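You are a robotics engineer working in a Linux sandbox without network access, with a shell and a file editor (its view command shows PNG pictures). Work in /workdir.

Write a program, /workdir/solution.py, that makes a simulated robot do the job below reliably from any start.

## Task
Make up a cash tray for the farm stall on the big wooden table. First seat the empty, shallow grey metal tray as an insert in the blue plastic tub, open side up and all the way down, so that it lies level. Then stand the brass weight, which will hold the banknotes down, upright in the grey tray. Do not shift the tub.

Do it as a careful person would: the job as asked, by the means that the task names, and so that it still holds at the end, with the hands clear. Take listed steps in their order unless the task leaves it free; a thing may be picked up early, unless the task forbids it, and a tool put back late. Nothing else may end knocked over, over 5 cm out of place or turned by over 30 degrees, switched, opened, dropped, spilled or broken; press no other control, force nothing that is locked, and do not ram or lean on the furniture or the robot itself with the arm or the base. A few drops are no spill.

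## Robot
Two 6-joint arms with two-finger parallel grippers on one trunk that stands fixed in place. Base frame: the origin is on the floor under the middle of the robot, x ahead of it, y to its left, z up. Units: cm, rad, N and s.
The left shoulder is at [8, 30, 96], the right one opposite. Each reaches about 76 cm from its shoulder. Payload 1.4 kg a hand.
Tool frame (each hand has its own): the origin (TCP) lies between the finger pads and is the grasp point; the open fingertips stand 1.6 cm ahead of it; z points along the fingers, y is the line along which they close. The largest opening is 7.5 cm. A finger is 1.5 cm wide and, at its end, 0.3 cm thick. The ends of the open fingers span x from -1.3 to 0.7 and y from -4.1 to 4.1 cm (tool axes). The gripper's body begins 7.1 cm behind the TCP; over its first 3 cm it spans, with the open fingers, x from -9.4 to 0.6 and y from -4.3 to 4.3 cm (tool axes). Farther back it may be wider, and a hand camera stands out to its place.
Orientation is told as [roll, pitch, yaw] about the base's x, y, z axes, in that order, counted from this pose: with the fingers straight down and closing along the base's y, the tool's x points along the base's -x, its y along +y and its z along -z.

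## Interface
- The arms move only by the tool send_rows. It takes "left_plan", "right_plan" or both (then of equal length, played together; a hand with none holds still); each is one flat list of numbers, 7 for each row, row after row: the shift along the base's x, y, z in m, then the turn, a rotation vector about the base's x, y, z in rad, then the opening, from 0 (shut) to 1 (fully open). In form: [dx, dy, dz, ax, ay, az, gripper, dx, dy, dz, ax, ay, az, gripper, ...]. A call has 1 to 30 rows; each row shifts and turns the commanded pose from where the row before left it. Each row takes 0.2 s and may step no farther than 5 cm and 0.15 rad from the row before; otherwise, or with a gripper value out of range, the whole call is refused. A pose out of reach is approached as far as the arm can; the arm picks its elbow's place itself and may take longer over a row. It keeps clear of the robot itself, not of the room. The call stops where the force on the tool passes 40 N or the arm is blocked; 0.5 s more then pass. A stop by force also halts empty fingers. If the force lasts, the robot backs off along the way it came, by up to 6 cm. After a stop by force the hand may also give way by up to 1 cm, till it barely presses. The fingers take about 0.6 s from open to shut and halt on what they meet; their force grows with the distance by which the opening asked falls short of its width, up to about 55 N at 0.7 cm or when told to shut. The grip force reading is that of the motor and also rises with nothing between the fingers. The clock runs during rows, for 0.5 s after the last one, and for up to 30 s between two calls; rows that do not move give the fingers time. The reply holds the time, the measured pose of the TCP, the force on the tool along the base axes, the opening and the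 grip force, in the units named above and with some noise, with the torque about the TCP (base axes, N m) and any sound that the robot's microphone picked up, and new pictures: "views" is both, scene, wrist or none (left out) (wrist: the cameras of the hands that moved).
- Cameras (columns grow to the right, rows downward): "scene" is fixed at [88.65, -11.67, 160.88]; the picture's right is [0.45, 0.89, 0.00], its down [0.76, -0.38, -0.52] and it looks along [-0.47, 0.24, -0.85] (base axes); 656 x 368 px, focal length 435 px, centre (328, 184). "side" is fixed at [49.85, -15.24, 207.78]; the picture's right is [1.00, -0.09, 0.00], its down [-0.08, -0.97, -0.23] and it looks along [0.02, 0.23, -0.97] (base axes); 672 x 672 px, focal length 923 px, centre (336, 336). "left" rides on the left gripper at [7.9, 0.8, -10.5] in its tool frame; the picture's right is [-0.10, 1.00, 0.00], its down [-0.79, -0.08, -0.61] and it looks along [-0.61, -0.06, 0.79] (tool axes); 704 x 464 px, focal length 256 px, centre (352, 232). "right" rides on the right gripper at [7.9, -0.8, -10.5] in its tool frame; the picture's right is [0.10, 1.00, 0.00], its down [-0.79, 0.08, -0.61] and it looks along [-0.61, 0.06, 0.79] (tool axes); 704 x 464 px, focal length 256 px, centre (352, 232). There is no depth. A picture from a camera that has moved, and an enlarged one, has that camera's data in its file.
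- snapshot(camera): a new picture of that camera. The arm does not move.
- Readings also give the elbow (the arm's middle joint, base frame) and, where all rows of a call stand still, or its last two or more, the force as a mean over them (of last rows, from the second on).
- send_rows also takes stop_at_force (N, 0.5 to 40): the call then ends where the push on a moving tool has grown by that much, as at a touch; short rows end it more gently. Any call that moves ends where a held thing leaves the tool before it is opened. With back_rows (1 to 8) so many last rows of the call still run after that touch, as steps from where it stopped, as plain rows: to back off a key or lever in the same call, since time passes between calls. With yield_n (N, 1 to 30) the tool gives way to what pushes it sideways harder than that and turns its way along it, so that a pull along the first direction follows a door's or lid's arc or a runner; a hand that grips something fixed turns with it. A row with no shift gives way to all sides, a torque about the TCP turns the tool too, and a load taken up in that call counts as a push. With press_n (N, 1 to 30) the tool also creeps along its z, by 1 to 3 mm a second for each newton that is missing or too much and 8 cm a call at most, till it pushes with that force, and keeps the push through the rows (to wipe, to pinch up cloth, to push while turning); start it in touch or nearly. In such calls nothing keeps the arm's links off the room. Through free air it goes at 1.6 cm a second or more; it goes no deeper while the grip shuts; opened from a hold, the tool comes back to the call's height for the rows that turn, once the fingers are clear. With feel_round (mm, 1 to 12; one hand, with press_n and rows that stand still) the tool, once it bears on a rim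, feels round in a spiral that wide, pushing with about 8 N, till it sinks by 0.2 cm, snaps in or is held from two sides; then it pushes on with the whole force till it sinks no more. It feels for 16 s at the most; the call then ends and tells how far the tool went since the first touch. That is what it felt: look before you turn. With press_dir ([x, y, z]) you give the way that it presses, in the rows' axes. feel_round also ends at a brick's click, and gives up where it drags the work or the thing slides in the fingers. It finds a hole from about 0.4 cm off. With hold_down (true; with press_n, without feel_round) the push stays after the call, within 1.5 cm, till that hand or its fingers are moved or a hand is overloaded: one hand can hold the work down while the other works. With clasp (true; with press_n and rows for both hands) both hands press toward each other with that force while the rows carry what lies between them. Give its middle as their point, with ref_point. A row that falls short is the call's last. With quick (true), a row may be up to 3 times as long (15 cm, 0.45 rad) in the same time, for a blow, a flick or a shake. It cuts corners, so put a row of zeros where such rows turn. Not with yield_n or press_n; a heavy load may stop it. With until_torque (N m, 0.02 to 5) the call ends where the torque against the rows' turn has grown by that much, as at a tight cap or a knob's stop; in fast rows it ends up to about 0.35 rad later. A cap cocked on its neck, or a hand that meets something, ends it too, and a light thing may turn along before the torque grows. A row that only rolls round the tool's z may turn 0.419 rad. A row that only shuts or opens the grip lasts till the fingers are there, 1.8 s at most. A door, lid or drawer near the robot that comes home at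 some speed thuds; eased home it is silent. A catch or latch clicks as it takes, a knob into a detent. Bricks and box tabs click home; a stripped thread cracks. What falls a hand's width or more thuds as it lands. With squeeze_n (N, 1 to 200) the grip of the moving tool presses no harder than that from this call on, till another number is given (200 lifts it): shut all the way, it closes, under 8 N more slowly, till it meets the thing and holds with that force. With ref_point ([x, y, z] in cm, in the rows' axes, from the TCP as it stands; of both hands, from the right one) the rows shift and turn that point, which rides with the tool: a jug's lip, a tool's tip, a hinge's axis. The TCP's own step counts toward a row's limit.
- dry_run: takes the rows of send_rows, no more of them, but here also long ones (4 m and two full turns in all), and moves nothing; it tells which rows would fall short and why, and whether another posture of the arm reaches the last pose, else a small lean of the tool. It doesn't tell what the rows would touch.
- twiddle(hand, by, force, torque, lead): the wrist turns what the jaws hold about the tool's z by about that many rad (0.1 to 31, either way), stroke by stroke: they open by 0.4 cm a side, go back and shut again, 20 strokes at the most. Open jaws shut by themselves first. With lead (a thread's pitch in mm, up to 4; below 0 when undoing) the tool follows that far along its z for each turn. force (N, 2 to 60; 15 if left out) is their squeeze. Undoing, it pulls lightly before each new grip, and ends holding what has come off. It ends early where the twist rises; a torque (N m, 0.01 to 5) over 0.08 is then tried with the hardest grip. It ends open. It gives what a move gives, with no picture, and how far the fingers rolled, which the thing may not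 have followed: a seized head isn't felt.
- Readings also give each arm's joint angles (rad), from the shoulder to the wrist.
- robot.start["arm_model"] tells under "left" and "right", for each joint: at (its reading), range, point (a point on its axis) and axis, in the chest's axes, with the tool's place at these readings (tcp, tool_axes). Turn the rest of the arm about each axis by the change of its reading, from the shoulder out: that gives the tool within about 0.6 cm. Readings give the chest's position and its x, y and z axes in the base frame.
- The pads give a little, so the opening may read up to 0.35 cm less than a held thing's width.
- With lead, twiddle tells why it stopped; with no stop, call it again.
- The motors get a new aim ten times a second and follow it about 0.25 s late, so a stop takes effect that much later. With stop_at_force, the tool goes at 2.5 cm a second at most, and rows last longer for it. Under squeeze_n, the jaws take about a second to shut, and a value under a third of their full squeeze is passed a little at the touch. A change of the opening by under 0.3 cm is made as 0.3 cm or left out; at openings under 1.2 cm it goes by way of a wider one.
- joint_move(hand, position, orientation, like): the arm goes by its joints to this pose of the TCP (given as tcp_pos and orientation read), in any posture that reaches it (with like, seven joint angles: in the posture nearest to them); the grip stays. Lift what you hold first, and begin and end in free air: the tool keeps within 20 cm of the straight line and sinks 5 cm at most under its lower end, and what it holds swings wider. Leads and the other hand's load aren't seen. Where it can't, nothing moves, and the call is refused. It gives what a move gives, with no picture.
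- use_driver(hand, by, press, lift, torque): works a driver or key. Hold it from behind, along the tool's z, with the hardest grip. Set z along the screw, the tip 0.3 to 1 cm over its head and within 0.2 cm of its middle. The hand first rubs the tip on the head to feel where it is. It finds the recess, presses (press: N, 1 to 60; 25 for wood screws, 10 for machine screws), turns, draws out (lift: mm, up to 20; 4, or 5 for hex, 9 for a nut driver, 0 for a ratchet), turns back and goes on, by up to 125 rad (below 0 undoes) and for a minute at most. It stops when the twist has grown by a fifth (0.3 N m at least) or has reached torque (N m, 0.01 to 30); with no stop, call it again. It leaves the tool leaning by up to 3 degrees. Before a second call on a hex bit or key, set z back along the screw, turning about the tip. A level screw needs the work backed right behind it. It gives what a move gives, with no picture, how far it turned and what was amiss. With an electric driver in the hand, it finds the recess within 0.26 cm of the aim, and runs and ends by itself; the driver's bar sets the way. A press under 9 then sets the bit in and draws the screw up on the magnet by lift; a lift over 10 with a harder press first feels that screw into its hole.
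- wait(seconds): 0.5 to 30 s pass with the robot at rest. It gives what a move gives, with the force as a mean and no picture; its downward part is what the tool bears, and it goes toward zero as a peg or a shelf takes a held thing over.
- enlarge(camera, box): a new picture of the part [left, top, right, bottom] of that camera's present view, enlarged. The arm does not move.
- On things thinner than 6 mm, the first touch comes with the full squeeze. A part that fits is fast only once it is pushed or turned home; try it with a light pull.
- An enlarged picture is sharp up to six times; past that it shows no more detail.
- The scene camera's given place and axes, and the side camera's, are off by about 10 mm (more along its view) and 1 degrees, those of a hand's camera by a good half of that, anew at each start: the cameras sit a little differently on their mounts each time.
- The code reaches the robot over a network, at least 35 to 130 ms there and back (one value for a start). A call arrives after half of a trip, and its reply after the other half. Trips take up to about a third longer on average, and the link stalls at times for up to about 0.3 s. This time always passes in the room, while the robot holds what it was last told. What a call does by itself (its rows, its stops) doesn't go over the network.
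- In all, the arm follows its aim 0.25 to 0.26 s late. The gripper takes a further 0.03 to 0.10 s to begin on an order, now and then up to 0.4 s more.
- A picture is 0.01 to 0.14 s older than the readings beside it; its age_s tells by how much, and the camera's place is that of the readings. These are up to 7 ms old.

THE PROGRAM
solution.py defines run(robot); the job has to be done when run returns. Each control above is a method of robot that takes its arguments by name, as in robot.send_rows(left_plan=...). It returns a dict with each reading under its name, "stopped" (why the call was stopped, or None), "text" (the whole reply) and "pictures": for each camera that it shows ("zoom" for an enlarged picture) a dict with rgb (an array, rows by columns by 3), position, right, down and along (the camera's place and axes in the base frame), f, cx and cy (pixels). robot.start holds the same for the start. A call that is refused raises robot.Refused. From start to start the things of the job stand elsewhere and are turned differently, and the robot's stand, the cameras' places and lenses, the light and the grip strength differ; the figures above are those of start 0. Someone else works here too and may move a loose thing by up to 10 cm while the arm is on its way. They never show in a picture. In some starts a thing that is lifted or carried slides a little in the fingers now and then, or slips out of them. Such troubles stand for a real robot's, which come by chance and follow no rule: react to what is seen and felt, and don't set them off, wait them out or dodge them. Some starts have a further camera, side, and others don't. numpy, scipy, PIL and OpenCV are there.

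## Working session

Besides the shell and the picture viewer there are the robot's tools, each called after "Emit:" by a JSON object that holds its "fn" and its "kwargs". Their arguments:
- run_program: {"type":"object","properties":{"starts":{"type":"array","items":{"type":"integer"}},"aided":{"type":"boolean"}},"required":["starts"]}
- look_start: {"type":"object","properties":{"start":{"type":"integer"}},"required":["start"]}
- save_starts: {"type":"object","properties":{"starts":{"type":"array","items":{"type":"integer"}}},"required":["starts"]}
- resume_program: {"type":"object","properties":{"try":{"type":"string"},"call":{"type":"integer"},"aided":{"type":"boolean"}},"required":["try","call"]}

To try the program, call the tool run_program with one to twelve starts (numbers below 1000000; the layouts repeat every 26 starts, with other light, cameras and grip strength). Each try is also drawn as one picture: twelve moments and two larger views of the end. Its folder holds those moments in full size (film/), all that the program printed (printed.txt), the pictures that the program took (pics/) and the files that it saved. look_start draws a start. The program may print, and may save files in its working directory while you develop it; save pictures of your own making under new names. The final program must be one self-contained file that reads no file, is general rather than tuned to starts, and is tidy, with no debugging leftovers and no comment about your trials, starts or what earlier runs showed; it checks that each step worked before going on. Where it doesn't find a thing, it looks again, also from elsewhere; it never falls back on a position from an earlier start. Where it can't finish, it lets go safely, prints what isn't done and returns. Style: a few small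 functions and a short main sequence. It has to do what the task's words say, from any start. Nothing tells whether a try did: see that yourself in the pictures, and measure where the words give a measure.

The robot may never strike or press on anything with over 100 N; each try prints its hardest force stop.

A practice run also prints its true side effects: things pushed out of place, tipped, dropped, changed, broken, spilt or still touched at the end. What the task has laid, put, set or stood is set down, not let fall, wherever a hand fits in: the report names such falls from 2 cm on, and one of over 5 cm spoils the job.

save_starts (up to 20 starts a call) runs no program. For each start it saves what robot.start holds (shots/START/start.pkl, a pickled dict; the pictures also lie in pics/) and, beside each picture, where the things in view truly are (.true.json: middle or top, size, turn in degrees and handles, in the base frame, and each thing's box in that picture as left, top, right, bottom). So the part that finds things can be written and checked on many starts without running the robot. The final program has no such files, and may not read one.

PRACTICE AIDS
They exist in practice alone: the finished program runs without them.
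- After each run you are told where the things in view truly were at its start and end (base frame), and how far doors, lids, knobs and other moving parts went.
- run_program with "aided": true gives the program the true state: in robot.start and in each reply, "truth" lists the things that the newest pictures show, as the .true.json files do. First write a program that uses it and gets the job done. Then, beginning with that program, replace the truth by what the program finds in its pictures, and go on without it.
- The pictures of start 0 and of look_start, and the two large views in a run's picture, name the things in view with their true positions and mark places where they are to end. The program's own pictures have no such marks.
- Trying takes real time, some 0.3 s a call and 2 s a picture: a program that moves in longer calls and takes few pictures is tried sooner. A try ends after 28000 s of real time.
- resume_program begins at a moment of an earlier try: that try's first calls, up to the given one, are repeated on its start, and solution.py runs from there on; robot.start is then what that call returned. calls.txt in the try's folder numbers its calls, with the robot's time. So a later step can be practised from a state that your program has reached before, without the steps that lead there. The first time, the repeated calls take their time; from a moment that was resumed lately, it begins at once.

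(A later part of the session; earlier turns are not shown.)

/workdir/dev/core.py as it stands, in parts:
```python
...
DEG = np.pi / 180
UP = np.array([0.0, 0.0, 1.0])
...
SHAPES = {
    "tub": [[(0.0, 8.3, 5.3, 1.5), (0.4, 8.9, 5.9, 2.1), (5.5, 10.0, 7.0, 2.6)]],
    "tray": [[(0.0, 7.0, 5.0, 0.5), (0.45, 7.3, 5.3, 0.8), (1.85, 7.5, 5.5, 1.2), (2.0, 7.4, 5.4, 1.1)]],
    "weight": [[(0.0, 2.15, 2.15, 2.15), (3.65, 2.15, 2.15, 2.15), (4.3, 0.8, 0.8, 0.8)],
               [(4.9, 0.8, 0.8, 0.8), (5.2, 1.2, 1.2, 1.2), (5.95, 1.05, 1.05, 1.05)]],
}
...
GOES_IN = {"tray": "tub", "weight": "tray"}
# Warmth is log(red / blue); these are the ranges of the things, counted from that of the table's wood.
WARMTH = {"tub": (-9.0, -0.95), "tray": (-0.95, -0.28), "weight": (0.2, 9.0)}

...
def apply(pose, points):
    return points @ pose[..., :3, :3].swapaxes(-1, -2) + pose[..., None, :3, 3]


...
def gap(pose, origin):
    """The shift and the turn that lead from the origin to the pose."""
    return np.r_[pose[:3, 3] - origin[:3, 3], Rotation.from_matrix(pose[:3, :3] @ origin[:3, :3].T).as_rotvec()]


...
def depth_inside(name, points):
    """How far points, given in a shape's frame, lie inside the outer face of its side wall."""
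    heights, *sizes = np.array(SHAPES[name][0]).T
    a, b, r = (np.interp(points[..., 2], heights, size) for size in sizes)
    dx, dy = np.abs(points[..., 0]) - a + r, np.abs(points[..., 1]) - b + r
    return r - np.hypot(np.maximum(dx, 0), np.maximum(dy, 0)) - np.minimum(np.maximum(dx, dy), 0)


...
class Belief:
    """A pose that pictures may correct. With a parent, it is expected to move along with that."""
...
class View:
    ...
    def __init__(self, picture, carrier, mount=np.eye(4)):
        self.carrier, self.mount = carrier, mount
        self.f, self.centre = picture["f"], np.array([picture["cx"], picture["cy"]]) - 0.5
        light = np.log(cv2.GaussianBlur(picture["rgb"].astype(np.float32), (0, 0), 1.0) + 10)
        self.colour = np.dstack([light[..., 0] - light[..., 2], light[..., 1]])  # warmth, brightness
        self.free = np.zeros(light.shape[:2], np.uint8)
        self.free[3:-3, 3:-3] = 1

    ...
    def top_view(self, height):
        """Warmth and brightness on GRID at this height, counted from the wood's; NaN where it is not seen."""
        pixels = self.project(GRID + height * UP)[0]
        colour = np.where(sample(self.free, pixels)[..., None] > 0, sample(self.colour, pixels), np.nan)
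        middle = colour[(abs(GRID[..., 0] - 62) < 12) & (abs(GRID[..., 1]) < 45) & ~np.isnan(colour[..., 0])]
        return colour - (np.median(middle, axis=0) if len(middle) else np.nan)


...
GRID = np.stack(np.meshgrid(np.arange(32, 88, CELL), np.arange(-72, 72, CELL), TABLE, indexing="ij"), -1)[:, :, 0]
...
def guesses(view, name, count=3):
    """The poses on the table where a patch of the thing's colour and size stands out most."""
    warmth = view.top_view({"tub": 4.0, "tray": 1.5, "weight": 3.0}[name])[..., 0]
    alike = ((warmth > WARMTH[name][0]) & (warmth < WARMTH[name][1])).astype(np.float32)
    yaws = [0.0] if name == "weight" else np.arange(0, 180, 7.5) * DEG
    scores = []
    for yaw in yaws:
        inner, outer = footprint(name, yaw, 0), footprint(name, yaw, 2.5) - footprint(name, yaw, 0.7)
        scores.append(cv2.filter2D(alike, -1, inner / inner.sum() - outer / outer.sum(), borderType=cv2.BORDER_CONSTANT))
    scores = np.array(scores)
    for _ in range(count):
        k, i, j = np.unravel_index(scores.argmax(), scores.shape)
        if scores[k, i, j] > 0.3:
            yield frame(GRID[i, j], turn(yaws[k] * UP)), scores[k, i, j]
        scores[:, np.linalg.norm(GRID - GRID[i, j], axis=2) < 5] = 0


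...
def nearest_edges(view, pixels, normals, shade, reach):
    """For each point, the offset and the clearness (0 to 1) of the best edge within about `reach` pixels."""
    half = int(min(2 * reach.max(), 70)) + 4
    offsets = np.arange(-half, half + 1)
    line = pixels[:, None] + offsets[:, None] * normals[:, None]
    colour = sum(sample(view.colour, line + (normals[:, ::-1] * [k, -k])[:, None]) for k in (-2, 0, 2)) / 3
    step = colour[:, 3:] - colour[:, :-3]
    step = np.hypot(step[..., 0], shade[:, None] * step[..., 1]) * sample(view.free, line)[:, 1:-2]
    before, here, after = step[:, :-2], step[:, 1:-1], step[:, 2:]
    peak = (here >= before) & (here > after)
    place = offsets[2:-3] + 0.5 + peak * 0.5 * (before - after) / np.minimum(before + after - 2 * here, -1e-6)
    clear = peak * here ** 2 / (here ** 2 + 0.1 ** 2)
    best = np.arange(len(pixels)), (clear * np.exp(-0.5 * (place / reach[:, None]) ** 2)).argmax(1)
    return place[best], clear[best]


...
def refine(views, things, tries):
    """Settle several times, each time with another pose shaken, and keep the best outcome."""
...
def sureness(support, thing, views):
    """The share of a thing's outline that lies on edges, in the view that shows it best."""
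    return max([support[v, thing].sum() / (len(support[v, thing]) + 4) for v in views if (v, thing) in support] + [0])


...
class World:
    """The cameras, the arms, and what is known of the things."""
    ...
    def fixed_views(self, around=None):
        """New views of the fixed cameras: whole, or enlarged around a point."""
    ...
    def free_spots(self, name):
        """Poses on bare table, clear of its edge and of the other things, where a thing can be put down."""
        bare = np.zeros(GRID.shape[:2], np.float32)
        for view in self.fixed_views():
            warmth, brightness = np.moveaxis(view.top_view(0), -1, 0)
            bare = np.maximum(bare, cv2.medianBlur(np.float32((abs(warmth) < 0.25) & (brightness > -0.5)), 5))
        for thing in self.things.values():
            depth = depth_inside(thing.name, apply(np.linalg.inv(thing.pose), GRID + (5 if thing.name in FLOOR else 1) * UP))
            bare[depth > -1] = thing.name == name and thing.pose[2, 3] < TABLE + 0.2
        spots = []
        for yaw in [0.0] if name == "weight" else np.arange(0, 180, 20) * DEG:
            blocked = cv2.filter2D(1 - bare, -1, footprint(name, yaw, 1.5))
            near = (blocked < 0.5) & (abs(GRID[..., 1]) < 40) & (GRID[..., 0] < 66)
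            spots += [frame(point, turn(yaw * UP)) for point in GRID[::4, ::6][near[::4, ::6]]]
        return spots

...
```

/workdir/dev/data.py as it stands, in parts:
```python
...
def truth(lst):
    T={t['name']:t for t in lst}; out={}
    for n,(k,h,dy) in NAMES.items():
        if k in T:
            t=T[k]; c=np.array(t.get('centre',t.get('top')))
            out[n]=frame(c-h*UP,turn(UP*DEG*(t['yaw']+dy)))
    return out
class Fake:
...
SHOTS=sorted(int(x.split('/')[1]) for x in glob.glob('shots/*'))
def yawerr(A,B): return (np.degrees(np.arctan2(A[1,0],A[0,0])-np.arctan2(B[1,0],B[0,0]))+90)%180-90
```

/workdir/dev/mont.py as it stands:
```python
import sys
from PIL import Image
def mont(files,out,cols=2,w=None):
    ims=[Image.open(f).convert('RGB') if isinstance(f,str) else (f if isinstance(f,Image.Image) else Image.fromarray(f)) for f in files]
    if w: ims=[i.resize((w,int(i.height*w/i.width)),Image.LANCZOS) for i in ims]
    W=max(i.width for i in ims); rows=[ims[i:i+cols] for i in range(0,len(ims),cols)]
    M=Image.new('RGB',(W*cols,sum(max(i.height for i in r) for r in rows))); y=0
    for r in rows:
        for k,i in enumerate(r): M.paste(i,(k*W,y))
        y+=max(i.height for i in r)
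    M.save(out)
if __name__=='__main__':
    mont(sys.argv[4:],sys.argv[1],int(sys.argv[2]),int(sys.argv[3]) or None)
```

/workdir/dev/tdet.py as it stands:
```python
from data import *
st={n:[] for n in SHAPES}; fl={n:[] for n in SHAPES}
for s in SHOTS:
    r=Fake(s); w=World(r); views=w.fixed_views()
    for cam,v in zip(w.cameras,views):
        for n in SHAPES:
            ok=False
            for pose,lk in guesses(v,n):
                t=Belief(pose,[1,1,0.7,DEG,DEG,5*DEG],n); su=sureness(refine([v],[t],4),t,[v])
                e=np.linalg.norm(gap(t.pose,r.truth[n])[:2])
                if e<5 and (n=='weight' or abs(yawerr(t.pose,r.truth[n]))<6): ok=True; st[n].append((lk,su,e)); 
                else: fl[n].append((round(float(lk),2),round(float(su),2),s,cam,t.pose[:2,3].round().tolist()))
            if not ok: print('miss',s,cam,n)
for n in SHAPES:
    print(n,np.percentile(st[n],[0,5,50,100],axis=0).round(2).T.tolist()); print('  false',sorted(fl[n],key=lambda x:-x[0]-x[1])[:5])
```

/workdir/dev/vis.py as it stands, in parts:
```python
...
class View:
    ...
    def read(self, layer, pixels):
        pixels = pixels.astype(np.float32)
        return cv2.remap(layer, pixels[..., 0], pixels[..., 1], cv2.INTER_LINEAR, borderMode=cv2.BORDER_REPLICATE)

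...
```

```bash
cd /workdir; cat dev/exp_aided.py; ls runs runs/005_start1; nproc
```

```text
import numpy as np
def ik(side,P,R):
    """vectorised; returns margins"""
    W=P+R@np.array([-4.38,0,-16.65])
    d=W-np.array([6,30*side,96.])
    az=np.arctan2(d[...,1],d[...,0]); e=np.stack([np.cos(az),np.sin(az),0*az],-1); n=np.stack([-np.sin(az),np.cos(az),0*az],-1)
    z=R[...,2]; sn=(z*n).sum(-1); zp=z-sn[...,None]*n; zp/=np.linalg.norm(zp,axis=-1,keepdims=True)
    phi=np.arctan2((zp*e).sum(-1),-zp[...,2])
    Q=d-7.4*zp; r=(Q*e).sum(-1)-2; h=Q[...,2]; D=np.hypot(r,h); L1,L2=26.4,25.22
    al=np.arctan2(r,h)-np.arccos(np.clip((L1**2+D**2-L2**2)/(2*L1*D),-1,1))
    el=np.pi-np.arccos(np.clip((L1**2+L2**2-D**2)/(2*L1*L2),-1,1))
    q4=np.pi-phi-al-el-0.2405
    a5=np.cross(n,zp); x=R[...,0]
    roll=np.arctan2((np.cross(a5,x)*z).sum(-1),(a5*x).sum(-1))
    return dict(az=az,q2=al,q3=el+0.2405,q4=q4,side=np.arcsin(sn),roll=roll,slack=L1+L2-D)
def margin(side,P,R):
    k=ik(side,P,R)
    return np.minimum.reduce([k['slack'],(1.536-k['q4'])*20,(2.059-abs(k['roll']))*20])
def toolR(yaw,lean):
    # yaw: as orientation yaw; lean>0: wrist toward the camera side
    from scipy.spatial.transform import Rotation as Rot
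    yaw,lean=np.broadcast_arrays(yaw,lean)
    return Rot.from_euler('xyz',np.stack([0*yaw,-lean,yaw],-1).reshape(-1,3)).as_matrix().reshape(yaw.shape+(3,3))@np.diag([-1.,1,-1])
import pickle
from scipy.spatial.transform import Rotation as Rot
R0=np.diag([-1.,1,-1])
def toR(o): return Rot.from_euler('xyz',o).as_matrix()@R0
def toO(R): return Rot.from_matrix(R@R0).as_euler('xyz').tolist()
LOG=[]
F=open('out.txt','w')
def OUT(*a): print(*a,file=F,flush=True)
def keep(tag,r):
    LOG.append((tag,r))
def wrap(a): return (a+np.pi)%(2*np.pi)-np.pi
class Arm:
    def __init__(s,robot,name):
        s.robot,s.name,s.side=robot,name,1 if name=='left' else -1; s.r=robot.start; s.g=1.
    @property
    def P(s): return np.array(s.r[s.name+'_tcp_pos'])
    @property
    def R(s): return toR(s.r[s.name+'_orientation'])
    def rows(s,rows,**k):
        for i in range(0,len(rows),30):
            s.r=s.robot.send_rows(**{s.name+'_plan':[float(v) for r in rows[i:i+30] for v in r]},**k)
            if s.r['stopped']: print('STOP',s.r['stopped']); break
    def go(s,P,R,step=3.,n=2,tag='',**k):
        for it in range(n):
            d=P-s.P; o0=np.array(toO(s.R)); o1=np.array(toO(R))
            m=int(max(1,np.ceil(np.linalg.norm(d)/step),np.ceil(np.linalg.norm(o1-o0)/0.12)))
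            Rs=[toR(o0+(o1-o0)*t) for t in np.linspace(0,1,m+1)]
            s.rows([[*(d/m/100),*Rot.from_matrix(b@a.T).as_rotvec(),s.g] for a,b in zip(Rs,Rs[1:])],**k)
            e=(P-s.P).round(2); OUT(' go',tag,it,e,np.degrees(Rot.from_matrix(R@s.R.T).as_rotvec()).round(1),s.r[s.name+'_force'],s.r[s.name+'_opening'])
            if s.r['stopped'] or np.linalg.norm(e)<0.15: break
    def grip(s,w,**k):
        s.g=w/7.5; s.rows([[0]*6+[s.g]],**k); OUT(' grip',w,s.r[s.name+'_opening'],s.r[s.name+'_finger_force'],s.r['clock'])
    def pic(s,tag,more=()):
        r=s.robot.snapshot(camera=s.name); keep(tag,(s.r,r))
        OUT(tag,[(t['name'],t.get('centre'),t['yaw'],t.get('tilt')) for t in r.get('truth',[]) if t['name'] in('nut catch tray','plastic tub','500 gram weight')])
        for c,X in more:
            if c not in s.robot.start['pictures']: continue
            p=s.robot.start['pictures'][c]; d=np.array(X)-p['position']; z=d@p['along']
            u=np.array([p['cx']+p['f']*(d@p['right'])/z,p['cy']+p['f']*(d@p['down'])/z]); h=14*p['f']/z
            H,W=p['rgb'].shape[:2]
            r=s.robot.enlarge(camera=c,box=[max(0,int(u[0]-h)),max(0,int(u[1]-h)),min(W,int(u[0]+h)),min(H,int(u[1]+h))]); keep(tag+'_'+c,(s.r,r))
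def pose(c,a,sg,lean,z,half=7.4):
    R=toolR(wrap(a-sg*np.pi/2),lean)
    return np.array([c[0]+half*np.cos(a),c[1]+half*np.sin(a),z+1.6*np.cos(lean)+0.6*np.sin(lean)]),R
def run(robot):
  try:
    T={t['name']:t for t in robot.start['truth']}
    tr,tb,w=T['nut catch tray'],T['blue tray'],T['500 gram weight']
    L=Arm(robot,'left'); Rr=Arm(robot,'right')
    best=None
    for sg in(1,-1):
      for lean in np.radians(np.arange(0,41,5)):
        for a in np.radians(tr['yaw']+90+np.array([0,180])):
          for b in np.radians(tb['yaw']+np.array([0,180])):
            m=min(margin(1,*pose(c,x,sg,lean,z)) for c,x in((tr['centre'],a),(tb['top'],b)) for z in(80.5,87.5))
            sc=min(m,3.5)-lean*0.1
            if best is None or sc>best[0]: best=(sc,m,sg,lean,a,b)
    _,m,sg,lean,a,b=best; print('plan',m,sg,np.degrees([lean,a,b]))
    Rr.go(np.array([30,-35,102.]),R0,n=1)
    L.pic('first',[(k,t) for k in('scene','side') for t in (tr['centre'],tb['top'],w['centre'])])
    c=tr['centre']; Z=np.array([0,0,1.])
    P,R=pose(c,a,sg,lean,80.55)
    L.g=3/7.5
    L.go(P+12*Z-[4,0,0],R,tag='high'); L.pic('high')
    L.go(P+5*Z,R,tag='above'); L.pic('above',[('scene',c),('side',c)])
    L.go(P+2.2*Z,R,tag='near')
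    L.go(P,R,step=1,tag='at'); L.pic('at')
    L.grip(0); L.rows([[0]*7]*2); L.pic('shut')
    L.go(P+8*Z,R,step=1.5,tag='lift'); L.pic('lift',[('scene',c+7*Z)])
    P,R=pose(tb['top'],b,sg,lean,80.95,7.0)
    c=np.array(tb['top'])
    L.go(P+7.5*Z,R,step=2,n=3,tag='over'); L.pic('over',[('scene',c+4*Z),('side',c+4*Z)])
    L.go(P+3.5*Z,R,step=1,n=3,tag='mid'); L.pic('mid',[('scene',c+2*Z),('side',c+2*Z)])
    L.go(P+0.2*Z,R,step=0.7,n=2,tag='down'); L.pic('down',[('scene',c+2*Z)])
    L.grip(0.9); L.rows([[0]*6+[L.g]]*2)
    L.go(P+8*Z,R,step=1.5,n=1,tag='up'); L.pic('up',[('scene',c+2*Z),('side',c+2*Z)])
    L.g=1; L.go(np.array([32,35,102.]),R0,n=1)
    wc=np.array(w['centre']); az=np.arctan2(wc[1]+30,wc[0]-6)
    P=np.r_[wc[:2],82.5]; Q=np.r_[c[:2],83.1]; bz=np.arctan2(c[1]+30,c[0]-6)
    ls=np.radians(np.arange(15,49,3.))
    m1=margin(-1,P+7.5*Z,toolR(az,ls)); m2=margin(-1,Q+7*Z,toolR(bz,ls)); ok=m2.max()>1.5
    m=np.minimum(m1,m2) if ok else m1
    lean=ls[np.argmax(np.minimum(m,3.5)-ls*0.1)]; print('weight',ok,m.max(),np.degrees(lean))
    R=toolR(az,lean); e=np.array([np.cos(az),np.sin(az),0])
    Rr.go(P+14*Z-8*e,toolR(az,0.3),tag='whigh'); Rr.pic('whigh')
    Rr.go(P+6*Z-3*e,R,tag='wabove'); Rr.pic('wabove',[('scene',wc)])
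    Rr.go(P,R,step=1.5,tag='wat'); Rr.pic('wat')
    Rr.grip(0); Rr.go(P+7.5*Z,R,step=1.5,n=3,tag='wlift'); Rr.pic('wlift',[('scene',wc+7*Z)])
    if ok:
        P=Q;R=toolR(bz,lean); Rr.go(P+7*Z,R,step=2,n=3,tag='wover'); Rr.pic('wover',[('scene',c+2*Z),('side',c+2*Z)])
    Rr.go(P+2*Z,R,step=1,n=2,tag='wmid')
    for i in range(9):
        Rr.rows([[0,0,-0.003,0,0,0,0]]*2); OUT('  press',(P-Rr.P).round(2),Rr.r['right_force'])
        if i==4: Rr.pic('wdown')
    Rr.grip(6); Rr.pic('wopen'); Rr.go(P+8*Z-3*e,R,n=2); Rr.pic('wup')
    Rr.go(np.array([30,-35,102.]),R0,n=1); Rr.pic('end',[('scene',c+2*Z),('side',c+2*Z)])
  finally:
    pickle.dump(LOG,open('log.pkl','wb'))
runs:
002_start0
004_start0
005_start1
005_start10
005_start32
005_start4
005_start5
005_start7
005_start8
005_start9
006_start0

runs/005_start1:
calls.txt
film
film.png
log.pkl
out.txt
pics
printed.txt
solution.py
2
```

```bash
cd /workdir; python3 - <<'E'
import sys; sys.path.insert(0,'dev')
from mont import mont
mont(['start0/pics/000_scene.png','start0/pics/000_side.png','shots/7/pics/000_scene.png','shots/7/pics/000_side.png'],'m.png',2,760)
E
ls shots/7/pics
```

```text
000_left.json
000_left.png
000_left.true.json
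000_right.json
000_right.png
000_right.true.json
000_scene.json
000_scene.png
000_scene.true.json
000_side.json
000_side.png
000_side.true.json
```

View /workdir/m.png

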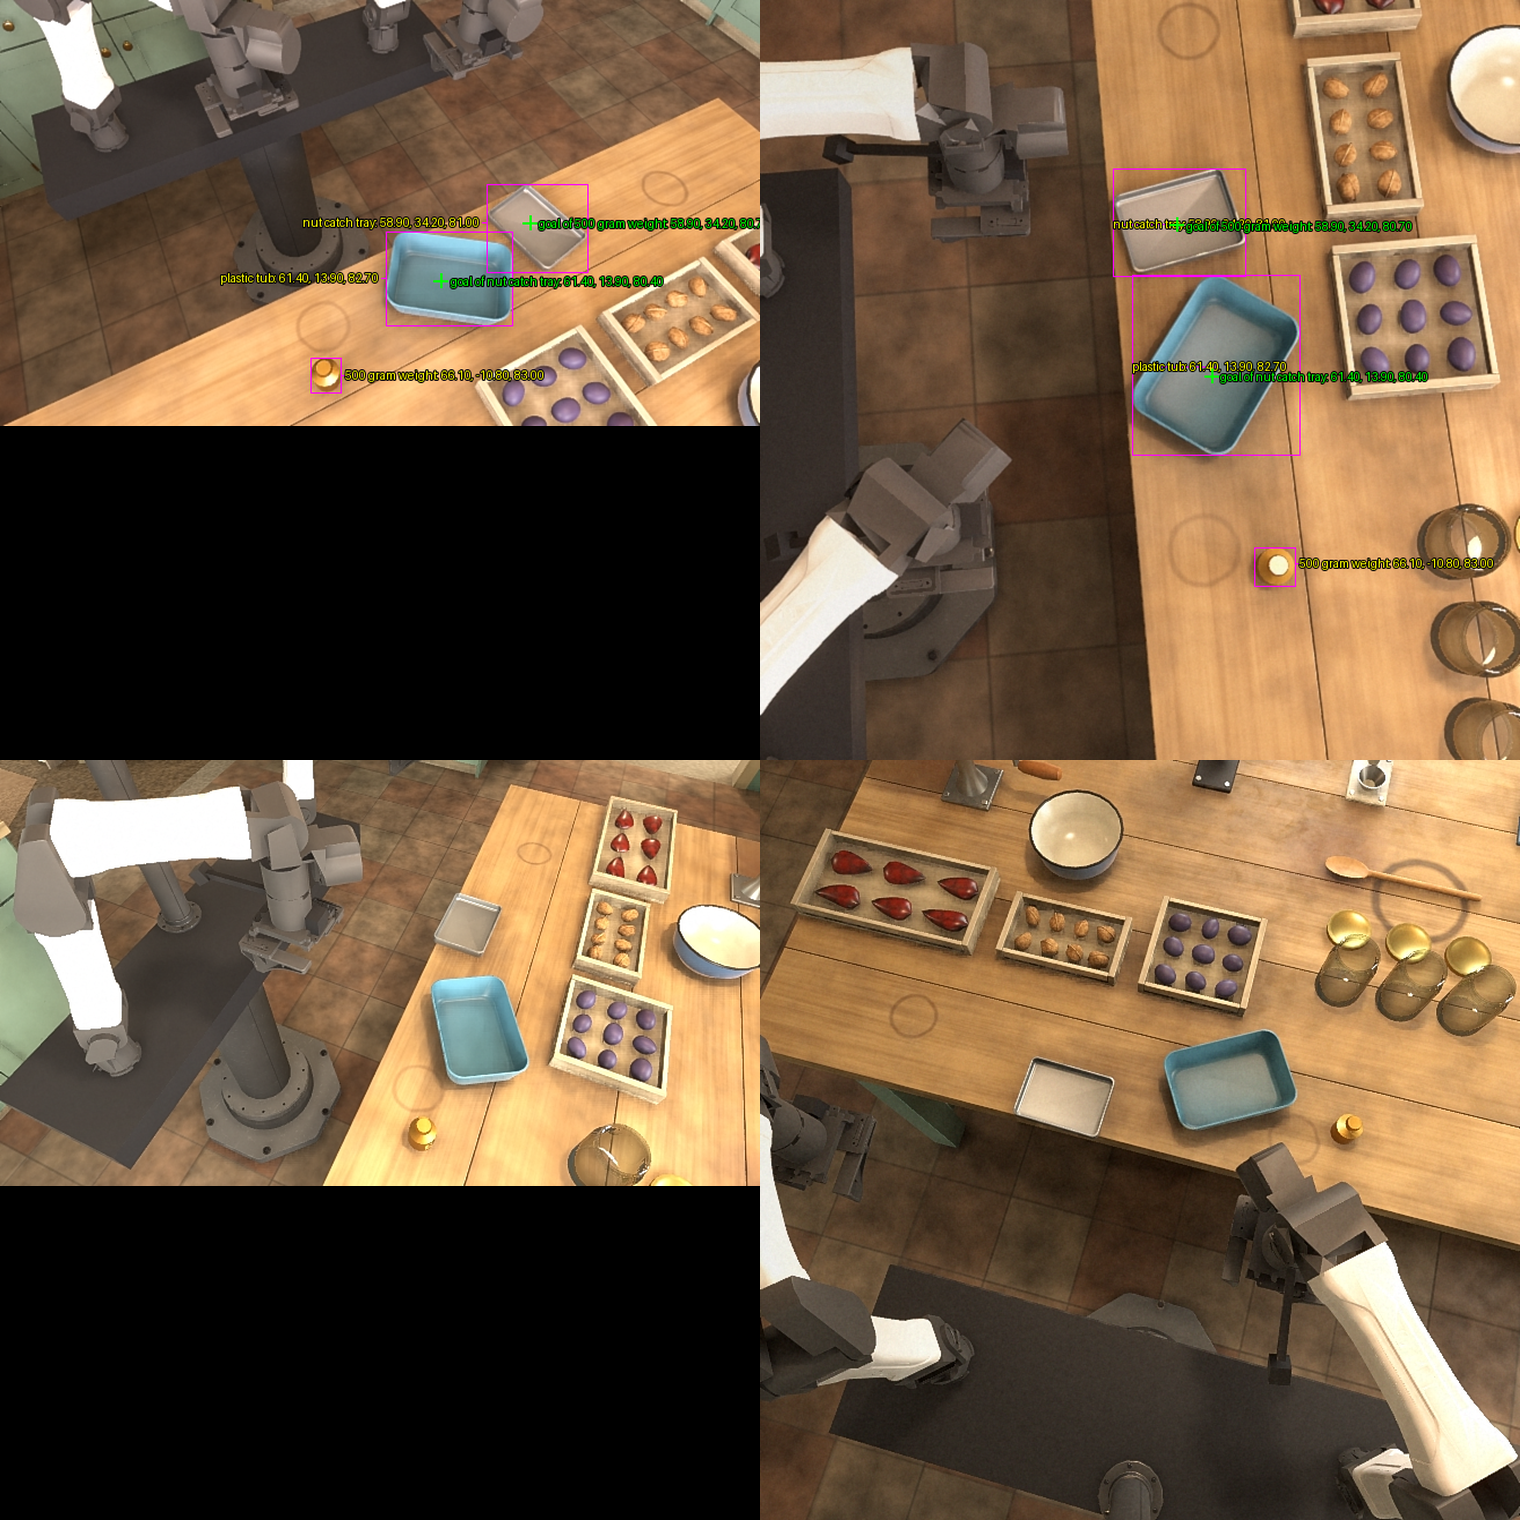

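```bash
cd /workdir; cat > dev/chroma.py <<'E'
from data import *
import matplotlib
E
cat > dev/chroma.py <<'E'
from data import *
rows={n:[] for n in SHAPES}; tiles=[]
for s in SHOTS:
    r=Fake(s); w=World(r); views=w.fixed_views()
    for cam,v in zip(w.cameras,views):
        rgb=r.start['pictures'][cam]['rgb']
        L=np.log(cv2.GaussianBlur(rgb.astype(np.float32),(0,0),1.0)+10)
        v.colour=np.dstack([L[...,0]-L[...,1],L[...,1]-L[...,2]])
        for n in SHAPES:
            tv=v.top_view({"tub": 4.0, "tray": 1.5, "weight": 3.0}[n])
            # local best alignment
            t=Belief(r.truth[n],[2,2,0.3,DEG,DEG,2*DEG],n)
            L2=np.dstack([L[...,0]-L[...,2],L[...,1]]); c=v.colour; v.colour=L2; refine([v],[t],8); v.colour=c
            P=apply(np.linalg.inv(t.pose),GRID+(1.85 if n=='weight' else 9)*UP)
            m=depth_inside(n,P)>0.3
            x=tv[m]; x=x[~np.isnan(x[:,0])]
            if len(x)>10: rows[n].append(np.r_[np.percentile(x[:,0],[10,50,90]),np.percentile(x[:,1],[10,50,90]),np.percentile(x.sum(1),[10,50,90])])
for n in SHAPES:
    print(n); print(np.percentile(rows[n],[0,5,50,95,100],axis=0).round(2))
E
time python3 dev/chroma.py
```

```text
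tub
[[-0.67 -0.58 -0.54 -0.54 -0.48 -0.45 -1.2  -1.06 -1.  ]
 [-0.66 -0.58 -0.52 -0.52 -0.47 -0.44 -1.15 -1.04 -0.97]
 [-0.62 -0.48 -0.39 -0.47 -0.4  -0.36 -1.09 -0.87 -0.73]
 [-0.57 -0.37 -0.28 -0.41 -0.35 -0.29 -0.97 -0.74 -0.58]
 [-0.55 -0.33 -0.12 -0.39 -0.33 -0.25 -0.93 -0.66 -0.36]]
tray
[[-0.25 -0.19 -0.17 -0.38 -0.31 -0.29 -0.64 -0.51 -0.46]
 [-0.23 -0.18 -0.17 -0.36 -0.29 -0.28 -0.59 -0.47 -0.45]
 [-0.19 -0.16 -0.15 -0.28 -0.26 -0.24 -0.47 -0.42 -0.39]
 [-0.16 -0.13 -0.12 -0.23 -0.2  -0.18 -0.39 -0.34 -0.31]
 [-0.14 -0.12 -0.1  -0.21 -0.18 -0.14 -0.35 -0.3  -0.24]]
weight
[[-0.29 -0.12  0.07 -0.21  0.02  0.3  -0.49  0.02  0.38]
 [-0.24  0.01  0.1  -0.01  0.3   0.45 -0.25  0.26  0.55]
 [-0.03  0.09  0.14  0.25  0.42  0.52  0.19  0.51  0.66]
 [ 0.08  0.13  0.19  0.37  0.48  0.64  0.45  0.59  0.81]
 [ 0.09  0.16  0.23  0.42  0.49  0.67  0.48  0.6   0.85]]
real	0m18.980s
user	0m17.710s
sys	0m0.199s
```

```bash
cd /workdir; python3 - <<'E'
s=open('dev/core.py').read()
s=s.replace('''# Warmth is log(red / blue); these are the ranges of the things, counted from that of the table's wood.
WARMTH = {"tub": (-9.0, -0.95), "tray": (-0.95, -0.28), "weight": (0.2, 9.0)}''','''# Ranges of log(red / green) and log(green / blue), counted from those of the table's wood.
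HUES = {"tub": [(-9.0, -0.29), (-9.0, -0.22)], "tray": [(-0.28, -0.06), (-0.5, -0.11)], "weight": [(-0.1, 0.27), (0.17, 9.0)]}''')
s=s.replace('''        self.colour = np.dstack([light[..., 0] - light[..., 2], light[..., 1]])  # warmth, brightness
''','''        self.colour = np.dstack([-np.diff(light), light[..., 1]])  # the two hues, and brightness
''')
s=s.replace('''"""Warmth and brightness on GRID''','''"""Hues and brightness on GRID''')
s=s.replace('''    warmth = view.top_view({"tub": 4.0, "tray": 1.5, "weight": 3.0}[name])[..., 0]
    alike = ((warmth > WARMTH[name][0]) & (warmth < WARMTH[name][1])).astype(np.float32)
''','''    hues, (least, most) = view.top_view({"tub": 4.0, "tray": 1.5, "weight": 3.0}[name])[..., :2], np.transpose(HUES[name])
    alike = ((hues > least) & (hues < most)).all(2).astype(np.float32)
''')
s=s.replace("np.hypot(step[..., 0], shade[:, None] * step[..., 1])","np.hypot(step[..., :2].sum(2), shade[:, None] * step[..., 2])")
s=s.replace('''            warmth, brightness = np.moveaxis(view.top_view(0), -1, 0)
            bare = np.maximum(bare, cv2.medianBlur(np.float32((abs(warmth) < 0.25) & (brightness > -0.5)), 5))''','''            wooden = (abs(view.top_view(0)) < [0.1, 0.14, 0.5]).all(2)
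            bare = np.maximum(bare, cv2.medianBlur(np.float32(wooden), 5))''')
open('dev/core.py','w').write(s)
E
time python3 dev/tdet.py
```

```text
miss 3 side weight
tub [[0.4, 0.48, 0.57, 1.0], [0.22, 0.33, 0.75, 0.94], [0.1, 0.36, 1.48, 4.97]]
  false [(0.49, 0.53, 9, 'side', [49.0, 3.0]), (0.54, 0.47, 54, 'side', [57.0, 5.0]), (0.57, 0.4, 33, 'scene', [59.0, 2.0]), (0.57, 0.36, 52, 'side', [57.0, 13.0]), (0.56, 0.35, 52, 'side', [61.0, 9.0])]
tray [[0.42, 0.46, 0.98, 1.0], [0.25, 0.33, 0.75, 0.9], [0.16, 0.37, 1.14, 4.87]]
  false [(0.95, 0.34, 8, 'scene', [38.0, -1.0]), (0.89, 0.21, 2, 'scene', [39.0, -28.0]), (0.76, 0.34, 34, 'scene', [39.0, -5.0]), (0.79, 0.31, 37, 'scene', [41.0, -13.0]), (0.83, 0.27, 64, 'scene', [38.0, 6.0])]
weight [[0.31, 0.44, 0.81, 0.98], [0.17, 0.41, 0.65, 0.8], [0.16, 0.29, 1.18, 4.97]]
  false [(0.78, 0.26, 32, 'scene', [50.0, -11.0]), (0.56, 0.23, 56, 'scene', [49.0, 38.0])]
real	0m35.854s
user	0m35.634s
sys	0m0.123s
```

```bash
cd /workdir; cat > dev/tdet.py <<'E'
from data import *
st={n:[] for n in SHAPES}; fl={n:[] for n in SHAPES}
for s in SHOTS:
    r=Fake(s); w=World(r); views=w.fixed_views()
    for cam,v in zip(w.cameras,views):
        for n in SHAPES:
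            ok=[]
            for pose,lk in guesses(v,n):
                t=Belief(pose,[1,1,0.7,DEG,DEG,5*DEG],n); su=sureness(refine([v],[t],4),t,[v])
                e=np.linalg.norm(gap(t.pose,r.truth[n])[:2])
                if e<5.5 and (n=='weight' or abs(yawerr(t.pose,r.truth[n]))<6): ok.append((lk,su,e,s))
                else: fl[n].append((round(float(lk),2),round(float(su),2),s,cam,t.pose[:2,3].round().tolist()))
            if not ok: print('miss',s,cam,n)
            else: st[n].append(max(ok,key=lambda o:o[0]+o[1]))
for n in SHAPES:
    print(n,np.percentile(st[n],[0,5,50,100],axis=0).round(2).T.tolist()[:3]); print('  false',sorted(fl[n],key=lambda x:-x[0]-x[1])[:5]); print('  weakest',np.round(sorted(st[n],key=lambda x:x[0]+x[1])[:5],2).tolist())
E
time python3 dev/tdet.py; python3 dev/mont.py m.png 2 700 shots/3/pics/000_side.png shots/32/pics/000_scene.png
```

```text
miss 3 side weight
tub [[0.74, 0.77, 0.97, 1.0], [0.61, 0.68, 0.83, 0.94], [0.1, 0.3, 1.05, 3.68]]
  false [(0.49, 0.53, 9, 'side', [49.0, 3.0]), (0.54, 0.47, 54, 'side', [57.0, 5.0]), (0.57, 0.4, 33, 'scene', [59.0, 2.0]), (0.57, 0.36, 52, 'side', [57.0, 13.0]), (0.56, 0.35, 52, 'side', [61.0, 9.0])]
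  weakest [[0.76, 0.61, 1.77, 11.0], [0.75, 0.7, 2.35, 33.0], [0.74, 0.74, 0.71, 52.0], [0.84, 0.66, 3.06, 64.0], [0.76, 0.76, 0.71, 63.0]]
tray [[0.74, 0.83, 0.99, 1.0], [0.45, 0.63, 0.78, 0.9], [0.16, 0.32, 0.95, 4.27]]
  false [(0.95, 0.34, 8, 'scene', [38.0, -1.0]), (0.89, 0.21, 2, 'scene', [39.0, -28.0]), (0.76, 0.34, 34, 'scene', [39.0, -5.0]), (0.79, 0.31, 37, 'scene', [41.0, -13.0]), (0.83, 0.27, 64, 'scene', [38.0, 6.0])]
  weakest [[0.93, 0.45, 2.64, 38.0], [0.79, 0.63, 0.72, 52.0], [0.88, 0.61, 4.27, 5.0], [0.74, 0.75, 2.27, 33.0], [0.98, 0.59, 1.39, 30.0]]
weight [[0.49, 0.6, 0.82, 0.98], [0.39, 0.43, 0.65, 0.8], [0.16, 0.27, 1.16, 4.97]]
  false [(0.78, 0.26, 32, 'scene', [50.0, -11.0]), (0.56, 0.23, 56, 'scene', [49.0, 38.0])]
  weakest [[0.73, 0.39, 2.08, 4.0], [0.59, 0.55, 1.57, 32.0], [0.79, 0.4, 0.85, 10.0], [0.68, 0.5, 3.6, 56.0], [0.54, 0.65, 0.58, 7.0]]
real	0m41.551s
user	0m40.859s
sys	0m0.114s
```

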